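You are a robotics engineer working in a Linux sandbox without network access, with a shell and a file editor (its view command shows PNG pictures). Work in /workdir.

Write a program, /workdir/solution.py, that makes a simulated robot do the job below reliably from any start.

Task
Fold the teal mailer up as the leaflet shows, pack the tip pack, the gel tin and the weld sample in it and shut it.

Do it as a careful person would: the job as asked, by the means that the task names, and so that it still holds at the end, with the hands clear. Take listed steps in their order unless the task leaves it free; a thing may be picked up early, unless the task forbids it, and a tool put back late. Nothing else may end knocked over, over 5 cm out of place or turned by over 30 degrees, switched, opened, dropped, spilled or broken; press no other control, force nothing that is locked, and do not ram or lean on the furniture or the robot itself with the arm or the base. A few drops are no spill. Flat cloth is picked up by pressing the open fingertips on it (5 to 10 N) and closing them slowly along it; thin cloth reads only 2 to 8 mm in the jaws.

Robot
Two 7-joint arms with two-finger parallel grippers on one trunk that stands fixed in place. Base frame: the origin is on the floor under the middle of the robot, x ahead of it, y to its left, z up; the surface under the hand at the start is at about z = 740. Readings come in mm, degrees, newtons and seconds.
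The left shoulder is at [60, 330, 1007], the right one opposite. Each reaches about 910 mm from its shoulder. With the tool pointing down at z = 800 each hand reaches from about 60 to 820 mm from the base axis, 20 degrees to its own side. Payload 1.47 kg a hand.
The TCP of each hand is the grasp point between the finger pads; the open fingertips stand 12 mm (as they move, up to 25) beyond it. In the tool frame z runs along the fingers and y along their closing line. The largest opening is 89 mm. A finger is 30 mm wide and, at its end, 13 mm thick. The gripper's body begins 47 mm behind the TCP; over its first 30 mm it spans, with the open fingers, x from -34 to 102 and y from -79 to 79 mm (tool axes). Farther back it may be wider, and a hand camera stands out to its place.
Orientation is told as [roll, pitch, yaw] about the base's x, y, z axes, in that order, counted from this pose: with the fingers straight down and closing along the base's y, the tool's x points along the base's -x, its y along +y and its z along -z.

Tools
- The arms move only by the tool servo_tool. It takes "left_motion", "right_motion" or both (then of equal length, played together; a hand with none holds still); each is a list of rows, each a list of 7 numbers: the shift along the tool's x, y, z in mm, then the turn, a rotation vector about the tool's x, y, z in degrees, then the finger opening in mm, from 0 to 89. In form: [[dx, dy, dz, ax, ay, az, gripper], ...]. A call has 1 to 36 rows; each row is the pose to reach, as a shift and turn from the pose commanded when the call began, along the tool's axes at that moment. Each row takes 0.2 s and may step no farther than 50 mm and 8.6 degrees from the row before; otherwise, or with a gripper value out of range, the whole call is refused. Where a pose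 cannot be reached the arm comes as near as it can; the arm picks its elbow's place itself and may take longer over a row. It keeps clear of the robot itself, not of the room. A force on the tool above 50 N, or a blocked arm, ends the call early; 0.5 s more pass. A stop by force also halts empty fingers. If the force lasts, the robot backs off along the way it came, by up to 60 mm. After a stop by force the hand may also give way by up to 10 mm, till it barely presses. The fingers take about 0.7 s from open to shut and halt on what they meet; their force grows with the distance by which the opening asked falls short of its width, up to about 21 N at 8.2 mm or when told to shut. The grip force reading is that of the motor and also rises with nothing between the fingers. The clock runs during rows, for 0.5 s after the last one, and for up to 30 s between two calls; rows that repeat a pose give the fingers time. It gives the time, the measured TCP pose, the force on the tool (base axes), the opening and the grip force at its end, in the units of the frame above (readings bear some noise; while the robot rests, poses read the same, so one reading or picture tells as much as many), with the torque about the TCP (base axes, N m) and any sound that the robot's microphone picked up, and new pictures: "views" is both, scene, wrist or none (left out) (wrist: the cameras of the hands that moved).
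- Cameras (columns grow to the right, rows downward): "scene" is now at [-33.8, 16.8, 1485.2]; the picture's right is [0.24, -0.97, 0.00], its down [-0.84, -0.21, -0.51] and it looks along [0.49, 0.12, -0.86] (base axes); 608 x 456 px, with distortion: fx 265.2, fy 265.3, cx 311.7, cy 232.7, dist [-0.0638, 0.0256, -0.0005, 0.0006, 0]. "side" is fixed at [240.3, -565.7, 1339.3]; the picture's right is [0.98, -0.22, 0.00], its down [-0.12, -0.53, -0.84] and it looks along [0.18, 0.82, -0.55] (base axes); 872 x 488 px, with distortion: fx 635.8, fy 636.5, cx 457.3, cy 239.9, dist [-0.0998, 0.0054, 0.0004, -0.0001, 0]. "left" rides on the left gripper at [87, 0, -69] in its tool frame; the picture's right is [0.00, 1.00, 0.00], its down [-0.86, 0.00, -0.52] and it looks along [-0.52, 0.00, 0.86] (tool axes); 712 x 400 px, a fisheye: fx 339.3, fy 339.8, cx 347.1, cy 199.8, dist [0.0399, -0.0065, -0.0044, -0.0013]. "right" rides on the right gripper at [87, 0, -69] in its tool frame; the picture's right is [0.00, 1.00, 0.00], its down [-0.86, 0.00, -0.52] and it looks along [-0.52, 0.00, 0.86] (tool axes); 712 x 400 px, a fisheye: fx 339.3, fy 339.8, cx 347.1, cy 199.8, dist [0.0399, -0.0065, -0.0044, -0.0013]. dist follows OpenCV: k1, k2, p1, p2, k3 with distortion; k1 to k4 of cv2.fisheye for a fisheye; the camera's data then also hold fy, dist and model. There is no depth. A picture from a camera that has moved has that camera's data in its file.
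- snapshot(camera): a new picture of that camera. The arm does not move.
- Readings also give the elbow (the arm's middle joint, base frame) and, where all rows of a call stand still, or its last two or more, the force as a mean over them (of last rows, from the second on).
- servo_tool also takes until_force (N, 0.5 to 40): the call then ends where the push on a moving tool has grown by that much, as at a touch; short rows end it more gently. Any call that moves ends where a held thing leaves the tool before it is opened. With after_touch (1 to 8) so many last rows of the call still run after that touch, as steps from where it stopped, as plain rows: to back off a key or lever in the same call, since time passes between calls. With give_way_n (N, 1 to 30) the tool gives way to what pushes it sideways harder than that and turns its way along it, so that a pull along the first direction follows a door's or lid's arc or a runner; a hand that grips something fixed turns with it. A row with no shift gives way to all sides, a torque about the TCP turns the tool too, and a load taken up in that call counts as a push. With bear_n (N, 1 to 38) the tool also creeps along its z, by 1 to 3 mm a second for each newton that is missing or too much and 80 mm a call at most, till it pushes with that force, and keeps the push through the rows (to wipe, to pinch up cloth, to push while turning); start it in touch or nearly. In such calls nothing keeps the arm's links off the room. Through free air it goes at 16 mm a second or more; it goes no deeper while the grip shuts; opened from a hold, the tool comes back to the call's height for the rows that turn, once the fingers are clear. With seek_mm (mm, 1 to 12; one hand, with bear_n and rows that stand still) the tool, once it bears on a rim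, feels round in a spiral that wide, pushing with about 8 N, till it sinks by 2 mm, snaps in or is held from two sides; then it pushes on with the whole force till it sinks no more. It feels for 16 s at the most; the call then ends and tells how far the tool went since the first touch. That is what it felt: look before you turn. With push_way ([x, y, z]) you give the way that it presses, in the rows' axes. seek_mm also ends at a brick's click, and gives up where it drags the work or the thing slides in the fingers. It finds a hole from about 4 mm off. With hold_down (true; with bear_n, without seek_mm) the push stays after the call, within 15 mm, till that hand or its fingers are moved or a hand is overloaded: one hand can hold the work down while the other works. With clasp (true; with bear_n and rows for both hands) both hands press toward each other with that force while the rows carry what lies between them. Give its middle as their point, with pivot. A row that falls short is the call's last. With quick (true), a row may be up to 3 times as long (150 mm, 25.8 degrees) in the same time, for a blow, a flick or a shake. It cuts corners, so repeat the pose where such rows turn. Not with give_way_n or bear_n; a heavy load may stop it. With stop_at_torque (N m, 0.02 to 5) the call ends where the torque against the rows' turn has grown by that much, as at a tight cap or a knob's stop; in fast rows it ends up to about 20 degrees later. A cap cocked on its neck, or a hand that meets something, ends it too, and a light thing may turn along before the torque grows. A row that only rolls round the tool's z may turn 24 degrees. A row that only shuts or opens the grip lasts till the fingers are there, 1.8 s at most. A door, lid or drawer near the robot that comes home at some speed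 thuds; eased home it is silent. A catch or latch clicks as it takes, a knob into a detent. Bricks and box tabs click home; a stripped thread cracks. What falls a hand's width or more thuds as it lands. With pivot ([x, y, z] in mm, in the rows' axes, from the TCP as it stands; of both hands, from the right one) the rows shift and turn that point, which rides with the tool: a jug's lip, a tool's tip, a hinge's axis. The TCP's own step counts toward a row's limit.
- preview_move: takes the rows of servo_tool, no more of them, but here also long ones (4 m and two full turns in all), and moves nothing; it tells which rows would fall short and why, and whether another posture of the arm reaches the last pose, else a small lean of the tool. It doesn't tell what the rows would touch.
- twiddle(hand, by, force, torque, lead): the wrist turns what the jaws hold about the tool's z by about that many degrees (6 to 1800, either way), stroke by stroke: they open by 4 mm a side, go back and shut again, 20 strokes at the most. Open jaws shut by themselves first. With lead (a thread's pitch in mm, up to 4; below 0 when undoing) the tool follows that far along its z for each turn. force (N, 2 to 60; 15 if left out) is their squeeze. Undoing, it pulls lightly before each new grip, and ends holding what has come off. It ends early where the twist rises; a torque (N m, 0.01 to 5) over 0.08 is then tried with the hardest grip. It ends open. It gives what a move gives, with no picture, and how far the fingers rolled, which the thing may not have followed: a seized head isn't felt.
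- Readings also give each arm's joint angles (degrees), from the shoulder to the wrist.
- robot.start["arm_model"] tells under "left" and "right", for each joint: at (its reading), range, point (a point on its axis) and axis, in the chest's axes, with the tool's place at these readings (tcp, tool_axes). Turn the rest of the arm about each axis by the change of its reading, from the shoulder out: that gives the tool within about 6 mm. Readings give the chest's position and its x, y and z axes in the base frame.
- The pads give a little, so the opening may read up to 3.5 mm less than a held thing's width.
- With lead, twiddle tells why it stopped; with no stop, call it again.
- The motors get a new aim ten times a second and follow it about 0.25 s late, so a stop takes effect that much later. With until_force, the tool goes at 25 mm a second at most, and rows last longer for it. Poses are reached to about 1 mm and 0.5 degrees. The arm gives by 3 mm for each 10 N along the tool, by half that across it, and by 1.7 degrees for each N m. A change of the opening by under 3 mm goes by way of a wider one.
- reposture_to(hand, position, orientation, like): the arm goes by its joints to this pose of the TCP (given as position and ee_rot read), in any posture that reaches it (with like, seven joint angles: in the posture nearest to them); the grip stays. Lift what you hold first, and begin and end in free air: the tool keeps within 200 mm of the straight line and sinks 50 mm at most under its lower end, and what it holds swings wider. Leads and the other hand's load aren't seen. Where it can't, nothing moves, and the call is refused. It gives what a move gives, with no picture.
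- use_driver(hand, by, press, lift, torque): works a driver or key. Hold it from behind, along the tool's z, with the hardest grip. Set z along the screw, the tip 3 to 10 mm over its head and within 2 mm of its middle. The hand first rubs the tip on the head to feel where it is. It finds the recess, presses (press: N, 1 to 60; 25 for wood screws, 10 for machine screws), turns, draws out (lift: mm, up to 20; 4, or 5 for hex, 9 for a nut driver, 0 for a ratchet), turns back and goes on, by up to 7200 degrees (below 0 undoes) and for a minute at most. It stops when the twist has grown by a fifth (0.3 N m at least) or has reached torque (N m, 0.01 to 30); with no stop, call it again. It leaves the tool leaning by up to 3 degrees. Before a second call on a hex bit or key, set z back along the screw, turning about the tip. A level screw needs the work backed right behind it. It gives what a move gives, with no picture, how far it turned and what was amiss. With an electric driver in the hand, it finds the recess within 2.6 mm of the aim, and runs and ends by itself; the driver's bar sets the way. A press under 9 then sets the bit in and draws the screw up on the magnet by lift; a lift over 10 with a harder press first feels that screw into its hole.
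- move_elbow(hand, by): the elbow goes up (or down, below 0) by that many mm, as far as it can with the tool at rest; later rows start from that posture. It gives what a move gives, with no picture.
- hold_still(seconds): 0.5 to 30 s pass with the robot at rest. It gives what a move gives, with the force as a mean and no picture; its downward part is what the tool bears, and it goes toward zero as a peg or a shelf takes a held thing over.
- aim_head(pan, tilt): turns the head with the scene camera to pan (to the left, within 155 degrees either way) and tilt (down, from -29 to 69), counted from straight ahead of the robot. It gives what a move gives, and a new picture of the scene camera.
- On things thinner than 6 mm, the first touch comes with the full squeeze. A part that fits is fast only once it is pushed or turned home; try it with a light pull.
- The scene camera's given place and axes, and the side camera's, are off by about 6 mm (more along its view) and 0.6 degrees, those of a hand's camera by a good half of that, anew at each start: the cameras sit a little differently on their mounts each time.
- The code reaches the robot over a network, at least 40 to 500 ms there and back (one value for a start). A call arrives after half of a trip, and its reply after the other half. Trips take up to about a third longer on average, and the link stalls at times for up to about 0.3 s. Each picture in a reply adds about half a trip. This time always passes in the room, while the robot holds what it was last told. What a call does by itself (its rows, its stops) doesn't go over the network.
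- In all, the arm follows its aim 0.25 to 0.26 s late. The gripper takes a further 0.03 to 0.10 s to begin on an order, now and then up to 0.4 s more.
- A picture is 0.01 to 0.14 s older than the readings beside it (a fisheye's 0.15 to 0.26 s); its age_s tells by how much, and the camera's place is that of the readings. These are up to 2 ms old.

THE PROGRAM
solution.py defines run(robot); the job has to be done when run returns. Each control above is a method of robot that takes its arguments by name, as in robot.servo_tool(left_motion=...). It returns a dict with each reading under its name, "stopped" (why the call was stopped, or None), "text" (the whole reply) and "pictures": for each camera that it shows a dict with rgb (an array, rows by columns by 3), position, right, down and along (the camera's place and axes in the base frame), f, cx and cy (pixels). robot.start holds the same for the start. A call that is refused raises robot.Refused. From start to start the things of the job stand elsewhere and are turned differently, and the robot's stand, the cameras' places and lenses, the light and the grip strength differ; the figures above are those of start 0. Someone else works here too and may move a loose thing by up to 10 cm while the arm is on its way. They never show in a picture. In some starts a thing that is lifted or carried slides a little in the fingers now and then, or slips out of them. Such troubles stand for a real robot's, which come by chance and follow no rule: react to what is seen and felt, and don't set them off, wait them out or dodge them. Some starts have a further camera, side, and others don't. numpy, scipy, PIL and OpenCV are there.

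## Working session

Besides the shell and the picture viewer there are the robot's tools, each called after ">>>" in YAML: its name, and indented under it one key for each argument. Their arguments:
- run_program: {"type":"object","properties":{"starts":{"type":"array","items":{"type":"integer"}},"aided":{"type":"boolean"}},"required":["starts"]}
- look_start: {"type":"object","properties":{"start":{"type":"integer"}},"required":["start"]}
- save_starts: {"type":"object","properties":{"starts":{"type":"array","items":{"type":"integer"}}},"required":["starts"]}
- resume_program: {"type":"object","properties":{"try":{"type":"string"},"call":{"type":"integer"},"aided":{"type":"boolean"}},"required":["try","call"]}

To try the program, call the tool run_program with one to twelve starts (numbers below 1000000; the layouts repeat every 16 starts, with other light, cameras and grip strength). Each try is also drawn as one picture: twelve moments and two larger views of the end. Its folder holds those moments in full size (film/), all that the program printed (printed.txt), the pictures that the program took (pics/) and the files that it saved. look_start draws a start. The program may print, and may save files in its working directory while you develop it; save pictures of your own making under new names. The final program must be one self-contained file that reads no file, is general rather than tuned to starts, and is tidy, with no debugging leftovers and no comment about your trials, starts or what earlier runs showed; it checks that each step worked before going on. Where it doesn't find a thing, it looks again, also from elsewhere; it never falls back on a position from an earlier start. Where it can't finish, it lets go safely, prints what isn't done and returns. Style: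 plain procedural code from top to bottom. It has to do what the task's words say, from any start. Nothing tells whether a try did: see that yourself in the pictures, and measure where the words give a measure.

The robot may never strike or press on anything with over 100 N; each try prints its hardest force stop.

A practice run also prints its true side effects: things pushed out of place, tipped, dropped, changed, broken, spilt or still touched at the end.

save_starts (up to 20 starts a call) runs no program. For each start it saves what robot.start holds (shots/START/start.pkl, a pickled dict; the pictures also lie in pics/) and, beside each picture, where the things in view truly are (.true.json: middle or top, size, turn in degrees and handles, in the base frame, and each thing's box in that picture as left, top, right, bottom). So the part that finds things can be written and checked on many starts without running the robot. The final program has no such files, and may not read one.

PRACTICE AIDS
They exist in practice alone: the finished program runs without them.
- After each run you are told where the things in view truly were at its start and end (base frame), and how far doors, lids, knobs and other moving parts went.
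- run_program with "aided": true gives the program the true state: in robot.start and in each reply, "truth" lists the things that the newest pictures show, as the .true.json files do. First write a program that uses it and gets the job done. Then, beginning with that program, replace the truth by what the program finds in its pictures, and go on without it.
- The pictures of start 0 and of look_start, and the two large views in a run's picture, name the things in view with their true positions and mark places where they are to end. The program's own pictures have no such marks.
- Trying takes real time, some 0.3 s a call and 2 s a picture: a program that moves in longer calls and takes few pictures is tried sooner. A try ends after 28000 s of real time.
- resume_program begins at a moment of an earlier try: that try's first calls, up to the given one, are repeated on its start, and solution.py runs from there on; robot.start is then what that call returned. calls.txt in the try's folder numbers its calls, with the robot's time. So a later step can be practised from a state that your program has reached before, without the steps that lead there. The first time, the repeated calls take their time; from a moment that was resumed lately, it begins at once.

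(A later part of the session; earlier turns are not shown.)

>>> run_program:
  starts: [170,167,168,160,162,165,171]
  aided: true

```text
start 170: the program crashed; ended at 503 s after 276 calls; force stops 0; side effects: none; picture: runs/077_start170/film.png
truly, at the start (base frame, mm): teal mailer middle [325.0, 155.0, 741.0], turned -68.0 degrees; tip pack middle [324.0, -168.0, 748.0], turned 170.0 degrees; teal mailer inside top [329.0, 157.0, 743.0], turned -68.0 degrees; gel tin middle [426.0, -144.0, 749.0], turned 2.0 degrees; weld sample middle [534.0, -118.0, 749.0], turned -175.0 degrees; leaflet middle [720.0, 174.0, 873.0], turned -92.0 degrees; teal mailer tuck flap middle [543.0, 242.0, 741.0], turned to -0.0 degrees (shut 90.0, open 0.0); teal mailer lid middle [473.0, 214.0, 741.0], turned to -0.0 degrees (shut 90.0, open 0.0); teal mailer right lid wing middle [511.0, 119.0, 741.0], turned to 0.0 degrees (shut 90.0, open 0.0); teal mailer back wall middle [400.0, 185.0, 741.0], turned to -0.0 degrees (shut 90.0, open 0.0); teal mailer right back ear middle [440.0, 80.0, 741.0], turned to 0.0 degrees (shut 90.0, open 0.0); teal mailer left lid wing middle [435.0, 310.0, 741.0], turned to 0.0 degrees (shut 90.0, open 0.0); teal mailer left back ear middle [357.0, 289.0, 741.0], turned to 0.0 degrees (shut 90.0, open 0.0); teal mailer right outer wall middle [370.0, 41.0, 741.0], turned to -0.0 degrees (shut 90.0, open 0.0); teal mailer right wall top middle [382.0, 11.0, 741.0], turned to -0.0 degrees (shut 90.0, open 0.0); teal mailer right inner wall middle [394.0, -18.0, 741.0], turned to -0.0 degrees (shut 90.0, open 0.0)
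truly, at the end (base frame, mm): teal mailer middle [354.0, 178.0, 741.0], turned -118.0 degrees; tip pack middle [324.0, -168.0, 748.0], turned 170.0 degrees; teal mailer inside top [357.0, 176.0, 743.0], turned -118.0 degrees; gel tin middle [426.0, -144.0, 749.0], turned 2.0 degrees; weld sample middle [534.0, -118.0, 749.0], turned -175.0 degrees; practice torch middle [366.0, 570.0, 801.0], turned -90.0 degrees; teal mailer left lid wing middle [453.0, 242.0, 850.0], turned to 0.1 degrees (shut 90.0, open 0.0); teal mailer tuck flap middle [407.0, 150.0, 924.0], turned to 1.3 degrees (shut 90.0, open 0.0); teal mailer right lid wing middle [356.0, 60.0, 850.0], turned to 0.4 degrees (shut 90.0, open 0.0); teal mailer left front ear middle [354.0, 304.0, 769.0], turned to -14.5 degrees (shut 90.0, open 0.0); teal mailer left inner wall middle [441.0, 343.0, 742.0], turned to -0.0 degrees (shut 90.0, open 0.0); teal mailer left wall top middle [426.0, 315.0, 742.0], turned to 0.1 degrees (shut 90.0, open 0.0); teal mailer left back ear middle [457.0, 250.0, 769.0], turned to -9.3 degrees (shut 90.0, open 0.0); teal mailer left outer wall middle [411.0, 286.0, 742.0], turned to 0.0 degrees (shut 90.0, open 0.0); teal mailer lid middle [405.0, 151.0, 849.0], turned to 1.4 degrees (shut 90.0, open 0.0); teal mailer right back ear middle [352.0, 52.0, 769.0], turned to -9.3 degrees (shut 90.0, open 0.0)
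truly, parts that move: teal mailer tuck flap turns from 90 (shut) to 0 (open) degrees: -0 at the start, -0 to 3 on the way, 1.3 at the end; teal mailer lid turns from 90 (shut) to 0 (open) degrees: -0 at the start, -0.3 to 10.5 on the way, 1.4 at the end; teal mailer right lid wing turns from 90 (shut) to 0 (open) degrees: 0 at the start, 0 to 0.4 on the way, 0.4 at the end; teal mailer back wall turns from 90 (shut) to 0 (open) degrees: -0 at the start, -0 to 146.9 on the way, 86.1 at the end; teal mailer right back ear turns from 90 (shut) to 0 (open) degrees: 0 at the start, -24.7 to 0.2 on the way, -9.3 at the end; teal mailer left lid wing turns from 90 (shut) to 0 (open) degrees: 0 at the start, 0 to 0.1 on the way, 0.1 at the end; teal mailer left back ear turns from 90 (shut) to 0 (open) degrees: 0 at the start, -24.7 to 0.1 on the way, -9.3 at the end; teal mailer right outer wall turns from 90 (shut) to 0 (open) degrees: -0 at the start, -0.3 to 1.6 on the way, 0.1 at the end
Traceback (most recent call last):
  File "solution.py", line 1600, in run
    achieve('turning the right ears in', fold_ears, 'right')
    ~~~~~~~^^^^^^^^^^^^^^^^^^^^^^^^^^^^^^^^^^^^^^^^^^^^^^^^^
  File "solution.py", line 1687, in achieve
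    f.__name__ = step.__name__; _stage(f)(*a)
                                ~~~~~~~~~^^^^
  File "solution.py", line 1681, in wrapped
    f(*a); _checkpoint(name)
    ~^^^^
  File "solution.py", line 1686, in f
    def f(*a): _achieve(aim, step, *a)
               ~~~~~~~~^^^^^^^^^^^^^^^
  File "solution.py", line 1580, in achieve
    return step(*arguments)
  File "solution.py", line 1723, in fold_ears
    raise RuntimeError('end of this practice run')
RuntimeError: end of this practice run

start 167: the program crashed; ended at 571 s after 347 calls; force stops 0; side effects: none; picture: runs/077_start167/film.png
truly, at the start (base frame, mm): teal mailer middle [548.0, 218.0, 741.0], turned 52.0 degrees; tip pack middle [649.0, -30.0, 748.0], turned -74.0 degrees; teal mailer inside top [545.0, 220.0, 743.0], turned 52.0 degrees; gel tin middle [398.0, -109.0, 749.0], turned -41.0 degrees; weld sample middle [563.0, -55.0, 749.0], turned -126.0 degrees; teal mailer back wall middle [485.0, 268.0, 741.0], turned to -0.0 degrees (shut 90.0, open 0.0); teal mailer lid middle [423.0, 317.0, 741.0], turned to -0.0 degrees (shut 90.0, open 0.0); teal mailer left back ear middle [416.0, 179.0, 741.0], turned to 0.0 degrees (shut 90.0, open 0.0); teal mailer left lid wing middle [359.0, 236.0, 741.0], turned to 0.0 degrees (shut 90.0, open 0.0); teal mailer tuck flap middle [364.0, 364.0, 741.0], turned to -0.0 degrees (shut 90.0, open 0.0); teal mailer right back ear middle [556.0, 355.0, 741.0], turned to 0.0 degrees (shut 90.0, open 0.0); teal mailer right lid wing middle [487.0, 398.0, 741.0], turned to 0.0 degrees (shut 90.0, open 0.0); teal mailer left outer wall middle [472.0, 122.0, 741.0], turned to -0.0 degrees (shut 90.0, open 0.0); teal mailer left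 wall top middle [452.0, 96.0, 741.0], turned to -0.0 degrees (shut 90.0, open 0.0); teal mailer right outer wall middle [624.0, 313.0, 741.0], turned to -0.0 degrees (shut 90.0, open 0.0); teal mailer front wall middle [611.0, 168.0, 741.0], turned to 0.0 degrees (shut 90.0, open 0.0)
truly, at the end (base frame, mm): teal mailer middle [422.0, 263.0, 741.0], turned -101.0 degrees; tip pack middle [649.0, -30.0, 748.0], turned -74.0 degrees; teal mailer inside top [426.0, 262.0, 743.0], turned -101.0 degrees; gel tin middle [398.0, -109.0, 749.0], turned -41.0 degrees; weld sample middle [563.0, -55.0, 749.0], turned -126.0 degrees; teal mailer left lid wing middle [499.0, 353.0, 850.0], turned to 0.4 degrees (shut 90.0, open 0.0); teal mailer tuck flap middle [482.0, 251.0, 924.0], turned to 1.3 degrees (shut 90.0, open 0.0); teal mailer lid middle [479.0, 252.0, 849.0], turned to 1.4 degrees (shut 90.0, open 0.0); teal mailer left front ear middle [383.0, 383.0, 769.0], turned to -25.7 degrees (shut 90.0, open 0.0); practice torch middle [467.0, 670.0, 801.0], turned -90.0 degrees; teal mailer left back ear middle [499.0, 362.0, 769.0], turned to -9.2 degrees (shut 90.0, open 0.0); teal mailer left inner wall middle [458.0, 446.0, 742.0], turned to -0.0 degrees (shut 90.0, open 0.0); teal mailer left wall top middle [452.0, 415.0, 742.0], turned to 0.1 degrees (shut 90.0, open 0.0); teal mailer left outer wall middle [446.0, 383.0, 742.0], turned to 0.0 degrees (shut 90.0, open 0.0); teal mailer front wall middle [372.0, 273.0, 770.0], turned to 90.2 degrees (shut 90.0, open 0.0); teal mailer back wall middle [475.0, 253.0, 771.0], turned to 86.0 degrees (shut 90.0, open 0.0)
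truly, parts that move: teal mailer back wall turns from 90 (shut) to 0 (open) degrees: -0 at the start, -0.1 to 146.4 on the way, 86 at the end; teal mailer lid turns from 90 (shut) to 0 (open) degrees: -0 at the start, -0.2 to 10.3 on the way, 1.4 at the end; teal mailer left back ear turns from 90 (shut) to 0 (open) degrees: 0 at the start, -23.6 to 0.9 on the way, -9.2 at the end; teal mailer left lid wing turns from 90 (shut) to 0 (open) degrees: 0 at the start, 0 to 0.5 on the way, 0.4 at the end; teal mailer tuck flap turns from 90 (shut) to 0 (open) degrees: -0 at the start, -0 to 2.9 on the way, 1.3 at the end; teal mailer right back ear turns from 90 (shut) to 0 (open) degrees: 0 at the start, -23.6 to 0.3 on the way, -9.2 at the end; teal mailer right lid wing turns from 90 (shut) to 0 (open) degrees: 0 at the start, 0 to 0.3 on the way, 0.3 at the end; teal mailer left outer wall turns from 90 (shut) to 0 (open) degrees: -0 at the start, -0 to 0.5 on the way, 0 at the end
Traceback (most recent call last):
  File "solution.py", line 1600, in run
    achieve('turning the right ears in', fold_ears, 'right')
    ~~~~~~~^^^^^^^^^^^^^^^^^^^^^^^^^^^^^^^^^^^^^^^^^^^^^^^^^
  File "solution.py", line 1687, in achieve
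    f.__name__ = step.__name__; _stage(f)(*a)
                                ~~~~~~~~~^^^^
  File "solution.py", line 1681, in wrapped
    f(*a); _checkpoint(name)
    ~^^^^
  File "solution.py", line 1686, in f
    def f(*a): _achieve(aim, step, *a)
               ~~~~~~~~^^^^^^^^^^^^^^^
  File "solution.py", line 1580, in achieve
    return step(*arguments)
  File "solution.py", line 1723, in fold_ears
    raise RuntimeError('end of this practice run')
RuntimeError: end of this practice run

start 168: the program crashed; ended at 374 s after 234 calls; force stops 0; side effects: none; picture: runs/077_start168/film.png
truly, at the start (base frame, mm): teal mailer middle [325.0, 281.0, 741.0], turned -91.0 degrees; tip pack middle [623.0, 97.0, 748.0], turned 41.0 degrees; teal mailer inside top [329.0, 281.0, 743.0], turned -91.0 degrees; gel tin middle [642.0, -60.0, 749.0], turned -180.0 degrees; weld sample middle [447.0, -34.0, 749.0], turned -133.0 degrees; teal mailer left lid wing middle [486.0, 382.0, 741.0], turned to 0.0 degrees (shut 90.0, open 0.0); teal mailer left back ear middle [405.0, 392.0, 741.0], turned to 0.0 degrees (shut 90.0, open 0.0); teal mailer left wall top middle [327.0, 435.0, 741.0], turned to -0.0 degrees (shut 90.0, open 0.0); teal mailer left inner wall middle [327.0, 467.0, 741.0], turned to -0.0 degrees (shut 90.0, open 0.0); practice torch middle [417.0, 670.0, 801.0], turned -90.0 degrees; teal mailer left outer wall middle [326.0, 403.0, 741.0], turned to -0.0 degrees (shut 90.0, open 0.0); teal mailer lid middle [484.0, 279.0, 741.0], turned to -0.0 degrees (shut 90.0, open 0.0); teal mailer back wall middle [405.0, 280.0, 741.0], turned to -0.0 degrees (shut 90.0, open 0.0); teal mailer tuck flap middle [559.0, 278.0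, 741.0], turned to -0.0 degrees (shut 90.0, open 0.0); teal mailer left front ear middle [247.0, 394.0, 741.0], turned to -0.0 degrees (shut 90.0, open 0.0); teal mailer right inner wall middle [323.0, 94.0, 741.0], turned to 0.0 degrees (shut 90.0, open 0.0)
truly, at the end (base frame, mm): teal mailer middle [378.0, 264.0, 741.0], turned -101.0 degrees; tip pack middle [623.0, 97.0, 748.0], turned 41.0 degrees; teal mailer inside top [382.0, 264.0, 743.0], turned -101.0 degrees; gel tin middle [642.0, -60.0, 749.0], turned -180.0 degrees; weld sample middle [447.0, -34.0, 749.0], turned -133.0 degrees; teal mailer left lid wing middle [454.0, 355.0, 850.0], turned to 0.1 degrees (shut 90.0, open 0.0); teal mailer tuck flap middle [438.0, 253.0, 924.0], turned to 1.3 degrees (shut 90.0, open 0.0); teal mailer lid middle [435.0, 253.0, 849.0], turned to 1.4 degrees (shut 90.0, open 0.0); teal mailer left front ear middle [342.0, 385.0, 769.0], turned to -12.3 degrees (shut 90.0, open 0.0); teal mailer left back ear middle [455.0, 364.0, 769.0], turned to -8.9 degrees (shut 90.0, open 0.0); practice torch middle [417.0, 670.0, 801.0], turned -90.0 degrees; teal mailer left inner wall middle [413.0, 447.0, 742.0], turned to -0.0 degrees (shut 90.0, open 0.0); teal mailer left wall top middle [407.0, 416.0, 742.0], turned to 0.1 degrees (shut 90.0, open 0.0); teal mailer left outer wall middle [401.0, 385.0, 742.0], turned to 0.0 degrees (shut 90.0, open 0.0); teal mailer front wall middle [326.0, 275.0, 770.0], turned to 86.8 degrees (shut 90.0, open 0.0); teal mailer back wall middle [430.0, 254.0, 771.0], turned to 85.9 degrees (shut 90.0, open 0.0)
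truly, parts that move: teal mailer left lid wing turns from 90 (shut) to 0 (open) degrees: 0 at the start, 0 to 0.1 on the way, 0.1 at the end; teal mailer left back ear turns from 90 (shut) to 0 (open) degrees: 0 at the start, -23.9 to 0.1 on the way, -8.9 at the end; teal mailer left wall top turns from 90 (shut) to 0 (open) degrees: -0 at the start, -0 to 0.1 on the way, 0.1 at the end; teal mailer left inner wall turns from 90 (shut) to 0 (open) degrees: -0 at the start, -0 to -0 on the way, -0 at the end; teal mailer left outer wall turns from 90 (shut) to 0 (open) degrees: -0 at the start, -0 to 0.9 on the way, 0 at the end; teal mailer lid turns from 90 (shut) to 0 (open) degrees: -0 at the start, -0.1 to 10.5 on the way, 1.4 at the end; teal mailer back wall turns from 90 (shut) to 0 (open) degrees: -0 at the start, -0 to 146.6 on the way, 85.9 at the end; teal mailer tuck flap turns from 90 (shut) to 0 (open) degrees: -0 at the start, -0 to 3 on the way, 1.3 at the end
Traceback (most recent call last):
  File "solution.py", line 1600, in run
    achieve('turning the right ears in', fold_ears, 'right')
    ~~~~~~~^^^^^^^^^^^^^^^^^^^^^^^^^^^^^^^^^^^^^^^^^^^^^^^^^
  File "solution.py", line 1687, in achieve
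    f.__name__ = step.__name__; _stage(f)(*a)
                                ~~~~~~~~~^^^^
  File "solution.py", line 1681, in wrapped
    f(*a); _checkpoint(name)
    ~^^^^
  File "solution.py", line 1686, in f
    def f(*a): _achieve(aim, step, *a)
               ~~~~~~~~^^^^^^^^^^^^^^^
  File "solution.py", line 1580, in achieve
    return step(*arguments)
  File "solution.py", line 1723, in fold_ears
    raise RuntimeError('end of this practice run')
RuntimeError: end of this practice run

start 160: the program ran to its end; ended at 484 s after 252 calls; force stops 0; side effects: sample box flap is still touched; sample box right inner is still touched; picture: runs/077_start160/film.png
truly, at the start (base frame, mm): teal mailer middle [403.0, 234.0, 741.0], turned -86.0 degrees; tip pack middle [325.0, -50.0, 748.0], turned 165.0 degrees; teal mailer inside top [407.0, 234.0, 743.0], turned -86.0 degrees; gel tin middle [529.0, 3.0, 749.0], turned -124.0 degrees; weld sample middle [588.0, -79.0, 749.0], turned 147.0 degrees; teal mailer right inner wall middle [416.0, 48.0, 741.0], turned to -0.0 degrees (shut 90.0, open 0.0); teal mailer right wall top middle [414.0, 79.0, 741.0], turned to -0.0 degrees (shut 90.0, open 0.0); teal mailer right outer wall middle [412.0, 111.0, 741.0], turned to -0.0 degrees (shut 90.0, open 0.0); teal mailer right back ear middle [490.0, 127.0, 741.0], turned to 0.0 degrees (shut 90.0, open 0.0); teal mailer left back ear middle [473.0, 351.0, 741.0], turned to 0.0 degrees (shut 90.0, open 0.0); teal mailer left lid wing middle [555.0, 348.0, 741.0], turned to 0.0 degrees (shut 90.0, open 0.0); teal mailer right front ear middle [332.0, 116.0, 741.0], turned to -0.0 degrees (shut 90.0, open 0.0); teal mailer left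 inner wall middle [389.0, 419.0, 741.0], turned to -0.0 degrees (shut 90.0, open 0.0); teal mailer left wall top middle [392.0, 388.0, 741.0], turned to -0.0 degrees (shut 90.0, open 0.0); teal mailer left outer wall middle [394.0, 356.0, 741.0], turned to -0.0 degrees (shut 90.0, open 0.0); teal mailer right lid wing middle [570.0, 142.0, 741.0], turned to 0.0 degrees (shut 90.0, open 0.0)
truly, at the end (base frame, mm): teal mailer middle [162.0, 584.0, 1001.0], turned -116.0 degrees; tip pack middle [325.0, -50.0, 748.0], turned 165.0 degrees; teal mailer inside top [166.0, 583.0, 1002.0], turned -116.0 degrees; gel tin middle [529.0, 3.0, 749.0], turned -124.0 degrees; weld sample middle [588.0, -79.0, 749.0], turned 147.0 degrees; teal mailer tuck flap middle [343.0, 513.0, 1103.0], turned to 12.3 degrees (shut 90.0, open 0.0); teal mailer lid middle [293.0, 528.0, 1050.0], turned to 20.3 degrees (shut 90.0, open 0.0); teal mailer right lid wing middle [249.0, 436.0, 1064.0], turned to 0.3 degrees (shut 90.0, open 0.0); teal mailer left lid wing middle [338.0, 620.0, 1036.0], turned to 0.1 degrees (shut 90.0, open 0.0); teal mailer back wall middle [233.0, 551.0, 1006.0], turned to 28.0 degrees (shut 90.0, open 0.0); teal mailer right back ear middle [183.0, 451.0, 1022.0], turned to 1.0 degrees (shut 90.0, open 0.0); teal mailer left back ear middle [280.0, 652.0, 990.0], turned to 0.3 degrees (shut 90.0, open 0.0); teal mailer right outer wall middle [110.0, 475.0, 1019.0], turned to 1.7 degrees (shut 90.0, open 0.0); teal mailer right wall top middle [96.0, 446.0, 1025.0], turned to 2.7 degrees (shut 90.0, open 0.0); teal mailer left outer wall middle [215.0, 694.0, 985.0], turned to 0.5 degrees (shut 90.0, open 0.0); teal mailer front wall middle [119.0, 610.0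, 1035.0], turned to 86.2 degrees (shut 90.0, open 0.0)
truly, parts that move: teal mailer right inner wall turns from 90 (shut) to 0 (open) degrees: -0 at the start, -4.3 to 3.3 on the way, 3.3 at the end; teal mailer right wall top turns from 90 (shut) to 0 (open) degrees: -0 at the start, -4.9 to 3.8 on the way, 2.7 at the end; teal mailer right outer wall turns from 90 (shut) to 0 (open) degrees: -0 at the start, -22.6 to 6.6 on the way, 1.7 at the end; teal mailer right back ear turns from 90 (shut) to 0 (open) degrees: 0 at the start, 0 to 4.4 on the way, 1 at the end; teal mailer left back ear turns from 90 (shut) to 0 (open) degrees: 0 at the start, 0 to 0.3 on the way, 0.3 at the end; teal mailer left lid wing turns from 90 (shut) to 0 (open) degrees: 0 at the start, 0 to 0.1 on the way, 0.1 at the end; teal mailer right front ear turns from 90 (shut) to 0 (open) degrees: -0 at the start, -28 to -0 on the way, -12.9 at the end; teal mailer left inner wall turns from 90 (shut) to 0 (open) degrees: -0 at the start, -0 to -0 on the way, -0 at the end
Trouble with folding the back wall: the mailer does not look as it should.
Trouble with folding the back wall: the mailer does not look as it should.
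Trouble with folding the back wall: the mailer does not look as it should.
Trouble with folding the back wall: the mailer does not look as it should.
Trouble with folding the back wall: the mailer does not look as it should.
Not done: folding the back wall, and whatever comes after it.

start 162: the program crashed; ended at 625 s after 360 calls; force stops 0; side effects: none; picture: runs/077_start162/film.png
truly, at the start (base frame, mm): teal mailer middle [339.0, 164.0, 741.0], turned -103.0 degrees; tip pack middle [440.0, -152.0, 748.0], turned 7.0 degrees; teal mailer inside top [343.0, 163.0, 743.0], turned -103.0 degrees; gel tin middle [531.0, -38.0, 749.0], turned 91.0 degrees; weld sample middle [264.0, -149.0, 749.0], turned 100.0 degrees; teal mailer left back ear middle [441.0, 256.0, 741.0], turned to 0.0 degrees (shut 90.0, open 0.0); teal mailer left outer wall middle [366.0, 283.0, 741.0], turned to -0.0 degrees (shut 90.0, open 0.0); teal mailer left wall top middle [373.0, 315.0, 741.0], turned to -0.0 degrees (shut 90.0, open 0.0); teal mailer left lid wing middle [518.0, 229.0, 741.0], turned to 0.0 degrees (shut 90.0, open 0.0); teal mailer left inner wall middle [380.0, 345.0, 741.0], turned to -0.0 degrees (shut 90.0, open 0.0); teal mailer back wall middle [418.0, 146.0, 741.0], turned to -0.0 degrees (shut 90.0, open 0.0); teal mailer left front ear middle [287.0, 291.0, 741.0], turned to -0.0 degrees (shut 90.0, open 0.0); teal mailer lid middle [495.0, 129.0, 741.0], turned to -0.0 degrees (shut 90.0, open 0.0); teal mailer front wall middle [261.0, 181.0, 741.0], turned to 0.0 degrees (shut 90.0, open 0.0); teal mailer tuck flap middle [568.0, 112.0, 741.0], turned to -0.0 degrees (shut 90.0, open 0.0); teal mailer right back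 ear middle [392.0, 37.0, 741.0], turned to 0.0 degrees (shut 90.0, open 0.0)
truly, at the end (base frame, mm): teal mailer middle [380.0, 242.0, 741.0], turned -107.0 degrees; tip pack middle [440.0, -152.0, 748.0], turned 7.0 degrees; teal mailer inside top [384.0, 240.0, 743.0], turned -107.0 degrees; gel tin middle [531.0, -38.0, 749.0], turned 91.0 degrees; weld sample middle [264.0, -149.0, 749.0], turned 100.0 degrees; teal mailer left lid wing middle [444.0, 330.0, 847.0], turned to 0.1 degrees (shut 90.0, open 0.0); teal mailer tuck flap middle [393.0, 238.0, 919.0], turned to -4.2 degrees (shut 90.0, open 0.0); practice torch middle [366.0, 620.0, 801.0], turned -90.0 degrees; teal mailer lid middle [414.0, 231.0, 847.0], turned to 19.1 degrees (shut 90.0, open 0.0); teal mailer left front ear middle [351.0, 366.0, 768.0], turned to -22.5 degrees (shut 90.0, open 0.0); teal mailer left back ear middle [466.0, 333.0, 769.0], turned to -11.9 degrees (shut 90.0, open 0.0); teal mailer left inner wall middle [433.0, 420.0, 742.0], turned to -0.0 degrees (shut 90.0, open 0.0); teal mailer left wall top middle [424.0, 390.0, 742.0], turned to -0.0 degrees (shut 90.0, open 0.0); teal mailer left outer wall middle [415.0, 359.0, 742.0], turned to 0.0 degrees (shut 90.0, open 0.0); teal mailer front wall middle [327.0, 257.0, 770.0], turned to 82.6 degrees (shut 90.0, open 0.0); teal mailer back wall middle [430.0, 227.0, 771.0], turned to 89.6 degrees (shut 90.0, open 0.0)
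truly, parts that move: teal mailer left back ear turns from 90 (shut) to 0 (open) degrees: 0 at the start, -26.9 to 0.1 on the way, -11.9 at the end; teal mailer left outer wall turns from 90 (shut) to 0 (open) degrees: -0 at the start, -0 to 0.6 on the way, 0 at the end; teal mailer left wall top turns from 90 (shut) to 0 (open) degrees: -0 at the start, -0.1 to 0.1 on the way, -0 at the end; teal mailer left lid wing turns from 90 (shut) to 0 (open) degrees: 0 at the start, 0 to 0.1 on the way, 0.1 at the end; teal mailer left inner wall turns from 90 (shut) to 0 (open) degrees: -0 at the start, -0 to 0.2 on the way, -0 at the end; teal mailer back wall turns from 90 (shut) to 0 (open) degrees: -0 at the start, -0 to 147.4 on the way, 89.6 at the end; teal mailer left front ear turns from 90 (shut) to 0 (open) degrees: -0 at the start, -46.4 to 0.1 on the way, -22.5 at the end; teal mailer lid turns from 90 (shut) to 0 (open) degrees: -0 at the start, -0.2 to 47.4 on the way, 19.1 at the end
Trouble with folding the back wall: the mailer has moved.
Traceback (most recent call last):
  File "solution.py", line 1600, in run
    achieve('turning the right ears in', fold_ears, 'right')
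    ~~~~~~~^^^^^^^^^^^^^^^^^^^^^^^^^^^^^^^^^^^^^^^^^^^^^^^^^
  File "solution.py", line 1687, in achieve
    f.__name__ = step.__name__; _stage(f)(*a)
                                ~~~~~~~~~^^^^
  File "solution.py", line 1681, in wrapped
    f(*a); _checkpoint(name)
    ~^^^^
  File "solution.py", line 1686, in f
    def f(*a): _achieve(aim, step, *a)
               ~~~~~~~~^^^^^^^^^^^^^^^
  File "solution.py", line 1580, in achieve
    return step(*arguments)
  File "solution.py", line 1723, in fold_ears
    raise RuntimeError('end of this practice run')
RuntimeError: end of this practice run

start 165: the program crashed; ended at 548 s after 270 calls; force stops 0; side effects: none; picture: runs/077_start165/film.png
truly, at the start (base frame, mm): teal mailer middle [478.0, 233.0, 741.0], turned -109.0 degrees; tip pack middle [380.0, -85.0, 748.0], turned 45.0 degrees; teal mailer inside top [482.0, 232.0, 743.0], turned -109.0 degrees; gel tin middle [481.0, -25.0, 749.0], turned -89.0 degrees; weld sample middle [571.0, -97.0, 749.0], turned -123.0 degrees; teal mailer front wall middle [402.0, 258.0, 741.0], turned to 0.0 degrees (shut 90.0, open 0.0); teal mailer right front ear middle [367.0, 151.0, 741.0], turned to -0.0 degrees (shut 90.0, open 0.0); teal mailer right inner wall middle [419.0, 56.0, 741.0], turned to -0.0 degrees (shut 90.0, open 0.0); teal mailer right outer wall middle [439.0, 117.0, 741.0], turned to -0.0 degrees (shut 90.0, open 0.0); teal mailer left front ear middle [439.0, 365.0, 741.0], turned to -0.0 degrees (shut 90.0, open 0.0); teal mailer right wall top middle [429.0, 86.0, 741.0], turned to -0.0 degrees (shut 90.0, open 0.0); teal mailer back wall middle [554.0, 207.0, 741.0], turned to -0.0 degrees (shut 90.0, open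 0.0); teal mailer left outer wall middle [517.0, 349.0, 741.0], turned to -0.0 degrees (shut 90.0, open 0.0); teal mailer right back ear middle [517.0, 101.0, 741.0], turned to 0.0 degrees (shut 90.0, open 0.0); teal mailer left wall top middle [527.0, 380.0, 741.0], turned to -0.0 degrees (shut 90.0, open 0.0); teal mailer right lid wing middle [597.0, 84.0, 741.0], turned to 0.0 degrees (shut 90.0, open 0.0)
truly, at the end (base frame, mm): teal mailer middle [402.0, 213.0, 741.0], turned -108.0 degrees; tip pack middle [380.0, -85.0, 748.0], turned 45.0 degrees; teal mailer inside top [406.0, 211.0, 743.0], turned -108.0 degrees; gel tin middle [481.0, -25.0, 749.0], turned -89.0 degrees; weld sample middle [571.0, -97.0, 749.0], turned -123.0 degrees; teal mailer left lid wing middle [487.0, 294.0, 850.0], turned to 0.1 degrees (shut 90.0, open 0.0); teal mailer tuck flap middle [457.0, 195.0, 925.0], turned to 1.3 degrees (shut 90.0, open 0.0); practice torch middle [467.0, 670.0, 801.0], turned -90.0 degrees; teal mailer left front ear middle [379.0, 337.0, 769.0], turned to -20.1 degrees (shut 90.0, open 0.0); teal mailer left inner wall middle [459.0, 390.0, 742.0], turned to -0.0 degrees (shut 90.0, open 0.0); teal mailer lid middle [456.0, 195.0, 849.0], turned to 3.0 degrees (shut 90.0, open 0.0); teal mailer left wall top middle [449.0, 360.0, 742.0], turned to 0.0 degrees (shut 90.0, open 0.0); teal mailer left back ear middle [491.0, 302.0, 769.0], turned to -8.7 degrees (shut 90.0, open 0.0); teal mailer left outer wall middle [440.0, 329.0, 742.0], turned to 0.1 degrees (shut 90.0, open 0.0); teal mailer right lid wing middle [425.0, 97.0, 850.0], turned to 0.3 degrees (shut 90.0, open 0.0); teal mailer front wall middle [353.0, 228.0, 770.0], turned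 to 88.7 degrees (shut 90.0, open 0.0)
truly, parts that move: teal mailer front wall turns from 90 (shut) to 0 (open) degrees: 0 at the start, 0 to 150.3 on the way, 88.7 at the end; teal mailer right front ear turns from 90 (shut) to 0 (open) degrees: -0 at the start, -41.8 to -0 on the way, -20.1 at the end; teal mailer right inner wall turns from 90 (shut) to 0 (open) degrees: -0 at the start, -0 to 0.8 on the way, 0.4 at the end; teal mailer right outer wall turns from 90 (shut) to 0 (open) degrees: -0 at the start, -0.1 to 1.8 on the way, 0.1 at the end; teal mailer left front ear turns from 90 (shut) to 0 (open) degrees: -0 at the start, -41.8 to 0.1 on the way, -20.1 at the end; teal mailer right wall top turns from 90 (shut) to 0 (open) degrees: -0 at the start, -0.7 to 0.1 on the way, -0.5 at the end; teal mailer back wall turns from 90 (shut) to 0 (open) degrees: -0 at the start, -0 to 146.1 on the way, 86 at the end; teal mailer left outer wall turns from 90 (shut) to 0 (open) degrees: -0 at the start, -0 to 0.5 on the way, 0.1 at the end
Trouble with folding the back wall: the blank slides under the holding hand.
Traceback (most recent call last):
  File "solution.py", line 1600, in run
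    achieve('turning the right ears in', fold_ears, 'right')
    ~~~~~~~^^^^^^^^^^^^^^^^^^^^^^^^^^^^^^^^^^^^^^^^^^^^^^^^^
  File "solution.py", line 1687, in achieve
    f.__name__ = step.__name__; _stage(f)(*a)
                                ~~~~~~~~~^^^^
  File "solution.py", line 1681, in wrapped
    f(*a); _checkpoint(name)
    ~^^^^
  File "solution.py", line 1686, in f
    def f(*a): _achieve(aim, step, *a)
               ~~~~~~~~^^^^^^^^^^^^^^^
  File "solution.py", line 1580, in achieve
    return step(*arguments)
  File "solution.py", line 1723, in fold_ears
    raise RuntimeError('end of this practice run')
RuntimeError: end of this practice run

start 171: the program crashed; ended at 449 s after 277 calls; force stops 0; side effects: none; picture: runs/077_start171/film.png
truly, at the start (base frame, mm): teal mailer middle [367.0, 165.0, 741.0], turned -90.0 degrees; tip pack middle [251.0, -191.0, 748.0], turned -174.0 degrees; teal mailer inside top [371.0, 165.0, 743.0], turned -90.0 degrees; gel tin middle [353.0, -122.0, 749.0], turned 15.0 degrees; weld sample middle [273.0, -77.0, 749.0], turned -141.0 degrees; teal mailer right inner wall middle [367.0, -21.0, 741.0], turned to -0.0 degrees (shut 90.0, open 0.0); teal mailer back wall middle [447.0, 165.0, 741.0], turned to -0.0 degrees (shut 90.0, open 0.0); teal mailer right wall top middle [367.0, 10.0, 741.0], turned to -0.0 degrees (shut 90.0, open 0.0); teal mailer left back ear middle [445.0, 278.0, 741.0], turned to 0.0 degrees (shut 90.0, open 0.0); teal mailer left outer wall middle [366.0, 287.0, 741.0], turned to -0.0 degrees (shut 90.0, open 0.0); teal mailer right back ear middle [446.0, 53.0, 741.0], turned to 0.0 degrees (shut 90.0, open 0.0); teal mailer lid middle [526.0,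 166.0, 741.0], turned to -0.0 degrees (shut 90.0, open 0.0); teal mailer left lid wing middle [526.0, 269.0, 741.0], turned to 0.0 degrees (shut 90.0, open 0.0); teal mailer right outer wall middle [367.0, 42.0, 741.0], turned to -0.0 degrees (shut 90.0, open 0.0); teal mailer left wall top middle [366.0, 320.0, 741.0], turned to -0.0 degrees (shut 90.0, open 0.0); teal mailer front wall middle [286.0, 165.0, 741.0], turned to 0.0 degrees (shut 90.0, open 0.0)
truly, at the end (base frame, mm): teal mailer middle [349.0, 226.0, 742.0], turned -110.0 degrees; tip pack middle [251.0, -191.0, 748.0], turned -174.0 degrees; teal mailer inside top [353.0, 224.0, 743.0], turned -110.0 degrees; gel tin middle [353.0, -122.0, 749.0], turned 15.0 degrees; weld sample middle [273.0, -77.0, 749.0], turned -141.0 degrees; teal mailer left lid wing middle [438.0, 303.0, 850.0], turned to 0.1 degrees (shut 90.0, open 0.0); teal mailer tuck flap middle [405.0, 205.0, 924.0], turned to 0.9 degrees (shut 90.0, open 0.0); practice torch middle [366.0, 620.0, 801.0], turned -90.0 degrees; teal mailer left front ear middle [332.0, 351.0, 769.0], turned to -14.5 degrees (shut 90.0, open 0.0); teal mailer lid middle [403.0, 206.0, 849.0], turned to 1.3 degrees (shut 90.0, open 0.0); teal mailer left inner wall middle [413.0, 401.0, 742.0], turned to -0.0 degrees (shut 90.0, open 0.0); teal mailer left back ear middle [441.0, 312.0, 769.0], turned to -9.0 degrees (shut 90.0, open 0.0); teal mailer left wall top middle [402.0, 371.0, 742.0], turned to 0.0 degrees (shut 90.0, open 0.0); teal mailer left outer wall middle [391.0, 341.0, 742.0], turned to 0.0 degrees (shut 90.0, open 0.0); teal mailer right lid wing middle [367.0, 109.0, 850.0], turned to 0.4 degrees (shut 90.0, open 0.0); teal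 mailer front wall middle [299.0, 244.0, 770.0], turned to 87.1 degrees (shut 90.0, open 0.0)
truly, parts that move: teal mailer right inner wall turns from 90 (shut) to 0 (open) degrees: -0 at the start, -0 to 0.8 on the way, 0.5 at the end; teal mailer back wall turns from 90 (shut) to 0 (open) degrees: -0 at the start, -0 to 146.5 on the way, 86.2 at the end; teal mailer right wall top turns from 90 (shut) to 0 (open) degrees: -0 at the start, -0.7 to 0.1 on the way, -0.5 at the end; teal mailer left back ear turns from 90 (shut) to 0 (open) degrees: 0 at the start, -24 to 0.1 on the way, -9 at the end; teal mailer left outer wall turns from 90 (shut) to 0 (open) degrees: -0 at the start, -0 to 0.6 on the way, 0 at the end; teal mailer right back ear turns from 90 (shut) to 0 (open) degrees: 0 at the start, -24 to 0.2 on the way, -9 at the end; teal mailer lid turns from 90 (shut) to 0 (open) degrees: -0 at the start, -0.2 to 10.3 on the way, 1.3 at the end; teal mailer left lid wing turns from 90 (shut) to 0 (open) degrees: 0 at the start, 0 to 0.1 on the way, 0.1 at the end
Trouble with folding the back wall: the blank slides under the holding hand.
Traceback (most recent call last):
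  File "solution.py", line 1600, in run
    achieve('turning the right ears in', fold_ears, 'right')
    ~~~~~~~^^^^^^^^^^^^^^^^^^^^^^^^^^^^^^^^^^^^^^^^^^^^^^^^^
  File "solution.py", line 1687, in achieve
    f.__name__ = step.__name__; _stage(f)(*a)
                                ~~~~~~~~~^^^^
  File "solution.py", line 1681, in wrapped
    f(*a); _checkpoint(name)
    ~^^^^
  File "solution.py", line 1686, in f
    def f(*a): _achieve(aim, step, *a)
               ~~~~~~~~^^^^^^^^^^^^^^^
  File "solution.py", line 1580, in achieve
    return step(*arguments)
  File "solution.py", line 1723, in fold_ears
    raise RuntimeError('end of this practice run')
RuntimeError: end of this practice run
```

```bash
cd /workdir; for s in 170 167 168 160 162 165 171; do echo == $s $(grep -h "GOAL" runs/077_start$s/log.txt) $(grep -h "FLAP\|WEAK" runs/077_start$s/log.txt | tr '\n' ';'); done; for s in 160 162; do echo ==== $s; sed -n '/checkpoint fold_front/,$p' runs/077_start$s/log.txt | grep -v posture | cut -c1-210 | head -$([ $s = 160 ] && echo 42 || echo 125) | grep -v "travel<\|hover<" ; done
```

```text
== 170 GOAL {'x': 350, 'y': 180, 'yaw': -119} FLAP 13258 0.011;FLAP 13258 0.012;FLAP 13258 0.012;
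== 167 GOAL {'x': 420, 'y': 260, 'yaw': -103} FLAP 10226 0.026;FLAP 10226 0.024;FLAP 10226 0.026;
== 168 GOAL {'x': 375, 'y': 265, 'yaw': -104} FLAP 13866 0.019;FLAP 13866 0.016;FLAP 13866 0.018;
== 160 GOAL {'x': 380, 'y': 245, 'yaw': -107} WEAK;FLAP 14439 0.126;FLAP 14439 0.143;FLAP 14439 0.185;
== 162 GOAL {'x': 385, 'y': 235, 'yaw': -108} WEAK;FLAP 14459 0.118;FLAP 14459 0.132;FLAP 14459 0.154;FLAP 12536 0.008;FLAP 12536 0.008;FLAP 12536 0.01;
== 165 GOAL {'x': 425, 'y': 205, 'yaw': -111} WEAK;FLAP 16846 0.266;FLAP 14729 0.019;FLAP 14729 0.019;FLAP 14729 0.02;
== 171 GOAL {'x': 365, 'y': 220, 'yaw': -112} WEAK;FLAP 11595 0.398;FLAP 11943 0.009;FLAP 11943 0.009;FLAP 11943 0.01;
==== 160
== checkpoint fold_front 312.9 real 494 err [ 1.2 -0.2  0.5] {}
  look look<look err [ 1.6 -0.3  0.2] {} mis 0.01 {'base': 20, 'back wall': 21} 1s
342 press_on<press_on r [182 -20  79] F [ 0  1 -1] g 39.6 e2.0   
345 press_on<press_on r [182 -19  14] F [ 0 -1  1] g 39.6 e0.9 base:3  
347 press_on<press_on r [181 -18   8] F [ 2 -1  6] g 39.6 e4.2 base:0  
348 bear<press_on r [181 -18   8] F [ 1 -1  3] g 39.6 e3.1   
348 bear<press_on r [181 -18   8] F [0 0 3] g 39.6 e2.7   
349 bear<press_on r [182 -19   8] F [-1  0  0] g 39.6 e1.9   
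350 bear<press_on r [182 -19   8] F [0 0 2] g 39.6 e2.2   
351 bear<press_on r [182 -19   8] F [1 1 2] g 39.6 e2.0   
WEAK
  look look<look err [1.4 0.3 0.3] {} mis 0.02 {'back wall': 21, 'lid': -1} 2s
358 fold_back<achieve l [ 33 274  51] F [ 0 -1  0] g 0.0 gf23 e3.2   
360 fold_back<achieve l [ 31 218 113] F [-1  1  0] g 0.0 gf23 e1.2 back wall:34, lid:4, x:371, y:247, yaw:-103  
FLAP 14439 0.126
363 fold_back<achieve l [ 32 179 147] F [-1  1  1] g 0.0 gf23 e1.9 back wall:46, lid:8, tuck flap:2, x:368  
FLAP 14439 0.143
366 fold_back<achieve l [ 31 148 165] F [-1  1  1] g 0.0 gf23 e1.0 back wall:52, lid:10, x:364, y:250, yaw:-101  
FLAP 14439 0.185
370 fold_back<achieve l [ 33 -33 133] F [ 4 11 14] g 0.0 gf22 e12.5 front wall:98, back wall:55, lid:24, tuck flap:-8, x:213, yaw:-74  
372 fold_back<achieve l [ 33  21 156] F [ 1  0 -1] g 0.0 gf23 e2.9 base:2, front wall:87, back wall:50, lid:18, tuck flap:3, right outer wall:-12, right wall top:-1, x:245, y:257, yaw:-83  
373 fold_back<achieve l [31 46 87] F [-4  2  4] g 0.0 gf23 e4.5 base:7, back wall:24, lid:27, tuck flap:12, right back ear:4, right outer wall:7, x:218, y:249, yaw:-80  
376 fold_back<achieve l [33 20 29] F [1 2 3] g 0.0 gf22 e4.1 base:27, back wall:27, lid:33, tuck flap:36, right back ear:1, right outer wall:1, x:182, y:265, yaw:-87  
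377 bear<set_crease l [33 20 26] F [1 2 2] g 0.0 gf23 e4.2 lid:31, tuck flap:38, x:181  
378 bear<set_crease l [33 20 21] F [0 2 3] g 0.0 gf23 e3.7 base:29, back wall:29, lid:27, tuck flap:41, x:180, y:268  
388 fold_back<achieve l [34 84 62] F [ 2 -1  0] g 0.0 gf23 e4.3 base:17, tuck flap:31, right outer wall:-7, x:262, y:264, yaw:-94  
390 fold_back<achieve l [ 31 123 261] F [-2  0 -1] g 0.0 gf23 e1.6 base:20, back wall:30, lid:20, tuck flap:15, right outer wall:-23, right wall top:-5, right inner wall:-4, x:394, y:282, yaw:-122  
391 lift_off<fold_back r [182 -16 156] F [0 0 0] g 47.8 e3.9 back wall:27, right outer wall:-4, right wall top:2, right inner wall:2, x:380, y:283, yaw:-116  
  look look<look err [  1.2 -37.1  11.3] {'base': -20, 'back wall': 59, 'lid': -21, 'tuck flap': -17, 'left back ear': -7, 'right back ear': -8} mis 4.80 {'back wall': 86, 'lid': -1} 5s
PRINT Trouble with folding the back wall: the mailer does not look as it should.
398 let_go<achieve r [183 -15 159] F [ 0 -1  0] g 59.8 e0.0 right outer wall:-7, x:379, y:277, yaw:-114  
400 let_go<achieve r [202  -8 217] F [ 0 -1  0] g 59.8 e2.8 x:371, y:270, yaw:-109  
==== 162
== checkpoint fold_front 328.6 real 555 err [-0.3 -0.1  0.5] {'left front ear': 6}
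  look look<look err [-0.3  0.8  0.2] {'left front ear': 6} mis 0.00 {'base': 20, 'back wall': 21} 1s
358 press_on<press_on r [182 -21  77] F [-1 -1  1] g 40.1 e1.7   
361 press_on<press_on r [182 -20  14] F [0 0 0] g 40.1 e1.5 base:3, right outer wall:0  
363 press_on<press_on r [181 -20   8] F [0 0 6] g 40.6 e4.2 base:0, x:389  
364 bear<press_on r [181 -20   8] F [ 0 -1  3] g 40.6 e3.3   
364 bear<press_on r [181 -20   8] F [-1  1  2] g 39.9 e2.8 y:231  
WEAK
  look look<look err [0.3 1.5 0.3] {'left front ear': 6} mis 0.02 {'back wall': 21, 'lid': -2} 2s
371 fold_back<achieve l [ 30 273  50] F [-1  0 -1] g 0.1 gf22 e0.9   
373 fold_back<achieve l [ 29 218 112] F [-1  2  1] g 0.1 gf22 e1.4 base:3, lid:4, right outer wall:3, x:376, y:234, yaw:-104  
FLAP 14459 0.118
376 fold_back<achieve l [ 29 178 147] F [-2  2  0] g 0.1 gf23 e0.9 back wall:45, lid:8, tuck flap:2, x:374  
FLAP 14459 0.132
378 fold_back<achieve l [ 28 148 165] F [0 0 1] g 0.1 gf22 e2.2 back wall:52, lid:10, x:371, y:236  
FLAP 14459 0.154
383 fold_back<achieve l [ 28 -41 123] F [0 1 1] g 0.1 gf22 e2.4 base:0, back wall:79, lid:47, tuck flap:-4, right outer wall:0, x:321, y:256, yaw:-92  
384 fold_back<achieve l [ 29  20 155] F [1 0 0] g 0.1 gf22 e1.9 back wall:60, lid:35, x:315, yaw:-90  
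386 fold_back<achieve l [29 42 84] F [-1  0  1] g 0.1 gf22 e1.5 back wall:54  
389 fold_back<achieve l [28 19 26] F [0 1 1] g 0.1 gf23 e2.5 back wall:53, lid:32, x:276, y:254, yaw:-80  
390 bear<set_crease l [28 19 23] F [0 1 0] g 0.1 gf22 e2.9   
399 fold_back<achieve l [28 85 60] F [0 0 0] g 0.1 gf22 e3.0 back wall:36, lid:23  
401 fold_back<achieve l [ 28 123 260] F [-1  0  0] g 0.1 gf23 e2.4   
403 lift_off<fold_back r [180 -20 156] F [0 0 1] g 48.0 e2.9 back wall:35  
  look look<look err [-0.4  1.6 -0.2] {'back wall': 7, 'lid': -9, 'left back ear': -7, 'right back ear': -7} mis 0.02 {'back wall': 42, 'lid': 13} 4s
PRINT Trouble with folding the back wall: the mailer has moved.
411 let_go<achieve r [196  10 158] F [1 0 0] g 60.0 e0.1   
412 let_go<achieve r [218  10 216] F [1 1 0] g 60.0 e2.1   
  look look_afresh<achieve err [ 0.   0.1 -0.2] {} mis 0.00 {'back wall': 37, 'base': 0, 'front wall': 89, 'lid': 21} 25s
  look look<look err [-0.   1.5 -0.1] {} mis 0.00 {'base': 2, 'back wall': 39, 'lid': 20} 2s
461 press_on<press_on l [-152  -19   79] F [0 0 0] g 39.6 e2.5   
464 press_on<press_on l [-151  -20   14] F [0 1 0] g 39.6 e1.1   
465 press_on<press_on l [-151  -20    8] F [ 3 -1 10] g 39.9 e3.5   
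467 press_on<press_on r [151 -17  78] F [0 0 0] g 40.3 e2.1   
470 press_on<press_on r [150 -19  13] F [ 0 -1  0] g 40.3 e0.3   
471 press_on<press_on r [150 -19   8] F [ 2 -1 10] g 40.7 e3.4   
476 bring_back<fold_back l [-150  -23    7] F [ 1 -6 14] g 40.8 gf2 e4.6 x:300, y:252, yaw:-87  
476 bring_back<fold_back r [146 -20   8] F [-1 -2  8] g 39.8 e5.2   
477 bear<bring_back l [-146  -84    8] F [ 1 -5  9] g 40.5 e3.6   
482 bring_back<fold_back l [-150  -20    8] F [ 1 -3  7] g 39.9 e1.9 x:324, y:249, yaw:-92  
482 bring_back<fold_back r [147 -21   8] F [-2 -3  8] g 39.8 e4.7   
487 bring_back<fold_back l [-150  -21    7] F [ 0 -4  8] g 40.1 e2.3 left back ear:-2, x:354, y:247, yaw:-99  
487 bring_back<fold_back r [148 -20   8] F [ 0 -2  9] g 40.6 e4.1   
489 lift_off<bring_back l [-148  -19  157] F [ 0  0 -1] g 47.8 e2.3 back wall:25  
492 lift_off<bring_back r [151 -20 155] F [ 1  1 -1] g 47.8 e1.5   
  look bring_back<fold_back err [0.9 0.5 0.3] {} mis 0.00 {'base': 1, 'back wall': 28, 'lid': 20} 4s
  look look<look err [0.8 0.5 0.3] {} mis 0.00 {'base': 1, 'back wall': 29, 'lid': 20} 2s
514 press_on<press_on l [-149  -18   77] F [-1  0  0] g 39.7 e1.4   
518 press_on<press_on l [-151  -18   13] F [ 0 -1  1] g 39.7 e1.4   
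519 press_on<press_on l [-151  -18    7] F [ 3 -2 12] g 40.4 e3.5   
520 bear<press_on l [-151  -18    7] F [ 1 -3  8] g 40.1 e2.5   
521 press_on<press_on r [152 -20  77] F [-1  0  1] g 39.5 e1.9   
524 press_on<press_on r [152 -20  14] F [0 0 0] g 39.5 e1.7   
526 press_on<press_on r [151 -19   8] F [ 3 -1  8] g 40.1 e3.7   
528 bring_back<fold_back l [-152  -19    7] F [ 1 -4  9] g 40.4 e2.6 x:360, yaw:-101  
528 bring_back<fold_back r [149 -21   8] F [ 0 -1  5] g 40.1 e3.8   
529 bear<bring_back r [149 -24   8] F [-2 -2  7] g 40.1 e4.4   
531 bring_back<fold_back l [-151  -19    8] F [ 1 -4  9] g 40.4 e2.6 x:367, y:244, yaw:-103  
531 bring_back<fold_back r [149 -21   8] F [-1 -3  9] g 40.2 e4.6   
533 bring_back<fold_back l [-151  -19    7] F [ 1 -3  8] g 40.4 e2.3 x:373, y:242, yaw:-105  
533 bring_back<fold_back r [149 -21   8] F [-1 -2  7] g 39.8 e4.9   
536 lift_off<bring_back l [-150  -18  157] F [0 0 0] g 47.5 e1.5   
538 lift_off<bring_back r [152 -19 153] F [ 1 -2  0] g 48.1 e2.1   
  look bring_back<fold_back err [0.7 0.7 0.3] {} mis 0.00 {'base': 1, 'back wall': 29, 'lid': 19} 2s
  look look<look err [0.3 0.9 0.2] {} mis 0.00 {'base': 0, 'back wall': 28} 1s
557 press_on<press_on r [183 -19  79] F [0 1 0] g 40.1 e1.5   
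560 press_on<press_on r [183 -18  13] F [0 0 0] g 40.1 e0.6   
561 press_on<press_on r [183 -18   8] F [ 4  0 10] g 40.4 e3.5   
562 bear<press_on r [183 -18   7] F [ 7 -1 19] g 41.0 gf4 e7.2   
564 bear<press_on r [183 -18   7] F [11 -2 28] g 41.6 gf8 e10.8   
  look look<look err [-0.2  1.3  0.2] {} mis 0.02 {'back wall': 28, 'lid': 20} 2s
570 fold_back<achieve l [ 31 233 116] F [0 0 0] g 0.1 gf23 e2.3   
572 fold_back<achieve l [ 30 187 140] F [-1  0  1] g 0.1 gf23 e0.7 back wall:38  
FLAP 12536 0.008
574 fold_back<achieve l [ 30 163 157] F [0 0 0] g 0.1 gf23 e1.2 back wall:44, lid:25  
FLAP 12536 0.008
577 fold_back<achieve l [ 30 146 165] F [0 1 0] g 0.1 gf23 e1.1 back wall:47, lid:28  
FLAP 12536 0.01
582 fold_back<achieve l [ 30 -42 125] F [0 1 0] g 0.1 gf23 e1.0 back wall:100, lid:45  
583 fold_back<achieve l [ 30  20 157] F [-2  0  1] g 0.1 gf23 e0.8 back wall:82, lid:36  
584 fold_back<achieve l [30 42 85] F [0 2 1] g 0.1 gf23 e0.8 back wall:90  
588 fold_back<achieve l [28 20 36] F [ 0  1 19] g 0.1 gf23 e9.0 front wall:85, back wall:142, lid:18, left back ear:-8, right back ear:-8, x:380, yaw:-107  
588 bear<set_crease l [28 21 34] F [ 1  4 11] g 0.1 gf22 e6.1 back wall:143, lid:15, left back ear:-13, right back ear:-13  
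589 bear<set_crease l [29 21 33] F [ 0  5 10] g 0.1 gf23 e5.8 lid:14, left back ear:-16, right back ear:-16  
590 bear<set_crease l [28 21 32] F [ 0  2 11] g 0.1 gf23 e5.8 back wall:144, left back ear:-17, right back ear:-17  
591 bear<set_crease l [28 21 32] F [ 1  3 12] g 0.1 gf23 e5.9 front wall:84, lid:12  
592 bear<set_crease l [28 20 32] F [ 0  2 13] g 0.1 gf22 e5.7 left back ear:-20, right back ear:-20  
596 bear<set_crease l [28 20 31] F [ 0  2 12] g 0.1 gf22 e5.6 back wall:146, lid:10, left back ear:-23, right back ear:-23  
597 bear<set_crease l [28 20 31] F [-2  2 12] g 0.1 gf22 e6.0   
598 bear<set_crease l [28 20 31] F [ 1  2 12] g 0.1 gf22 e6.3 left back ear:-24, right back ear:-24  
599 bear<set_crease l [28 20 30] F [ 1  1 14] g 0.1 gf22 e6.6 lid:8  
605 fold_back<achieve l [29 82 62] F [0 0 0] g 0.1 gf23 e1.9 front wall:83, back wall:90, lid:19, left back ear:-12, right back ear:-12  
607 fold_back<achieve l [ 28 123 262] F [0 0 0] g 0.1 gf23 e2.5   
610 lift_off<fold_back r [184 -18 144] F [0 0 0] g 47.9 e3.2   
  look look<look err [ 0.3 -0.2  0.3] {} mis 0.01 {'back wall': 88, 'lid': 22} 2s
== checkpoint fold_back 614.2 real 1058 err [ 0.3 -0.2  0.3] {}
```

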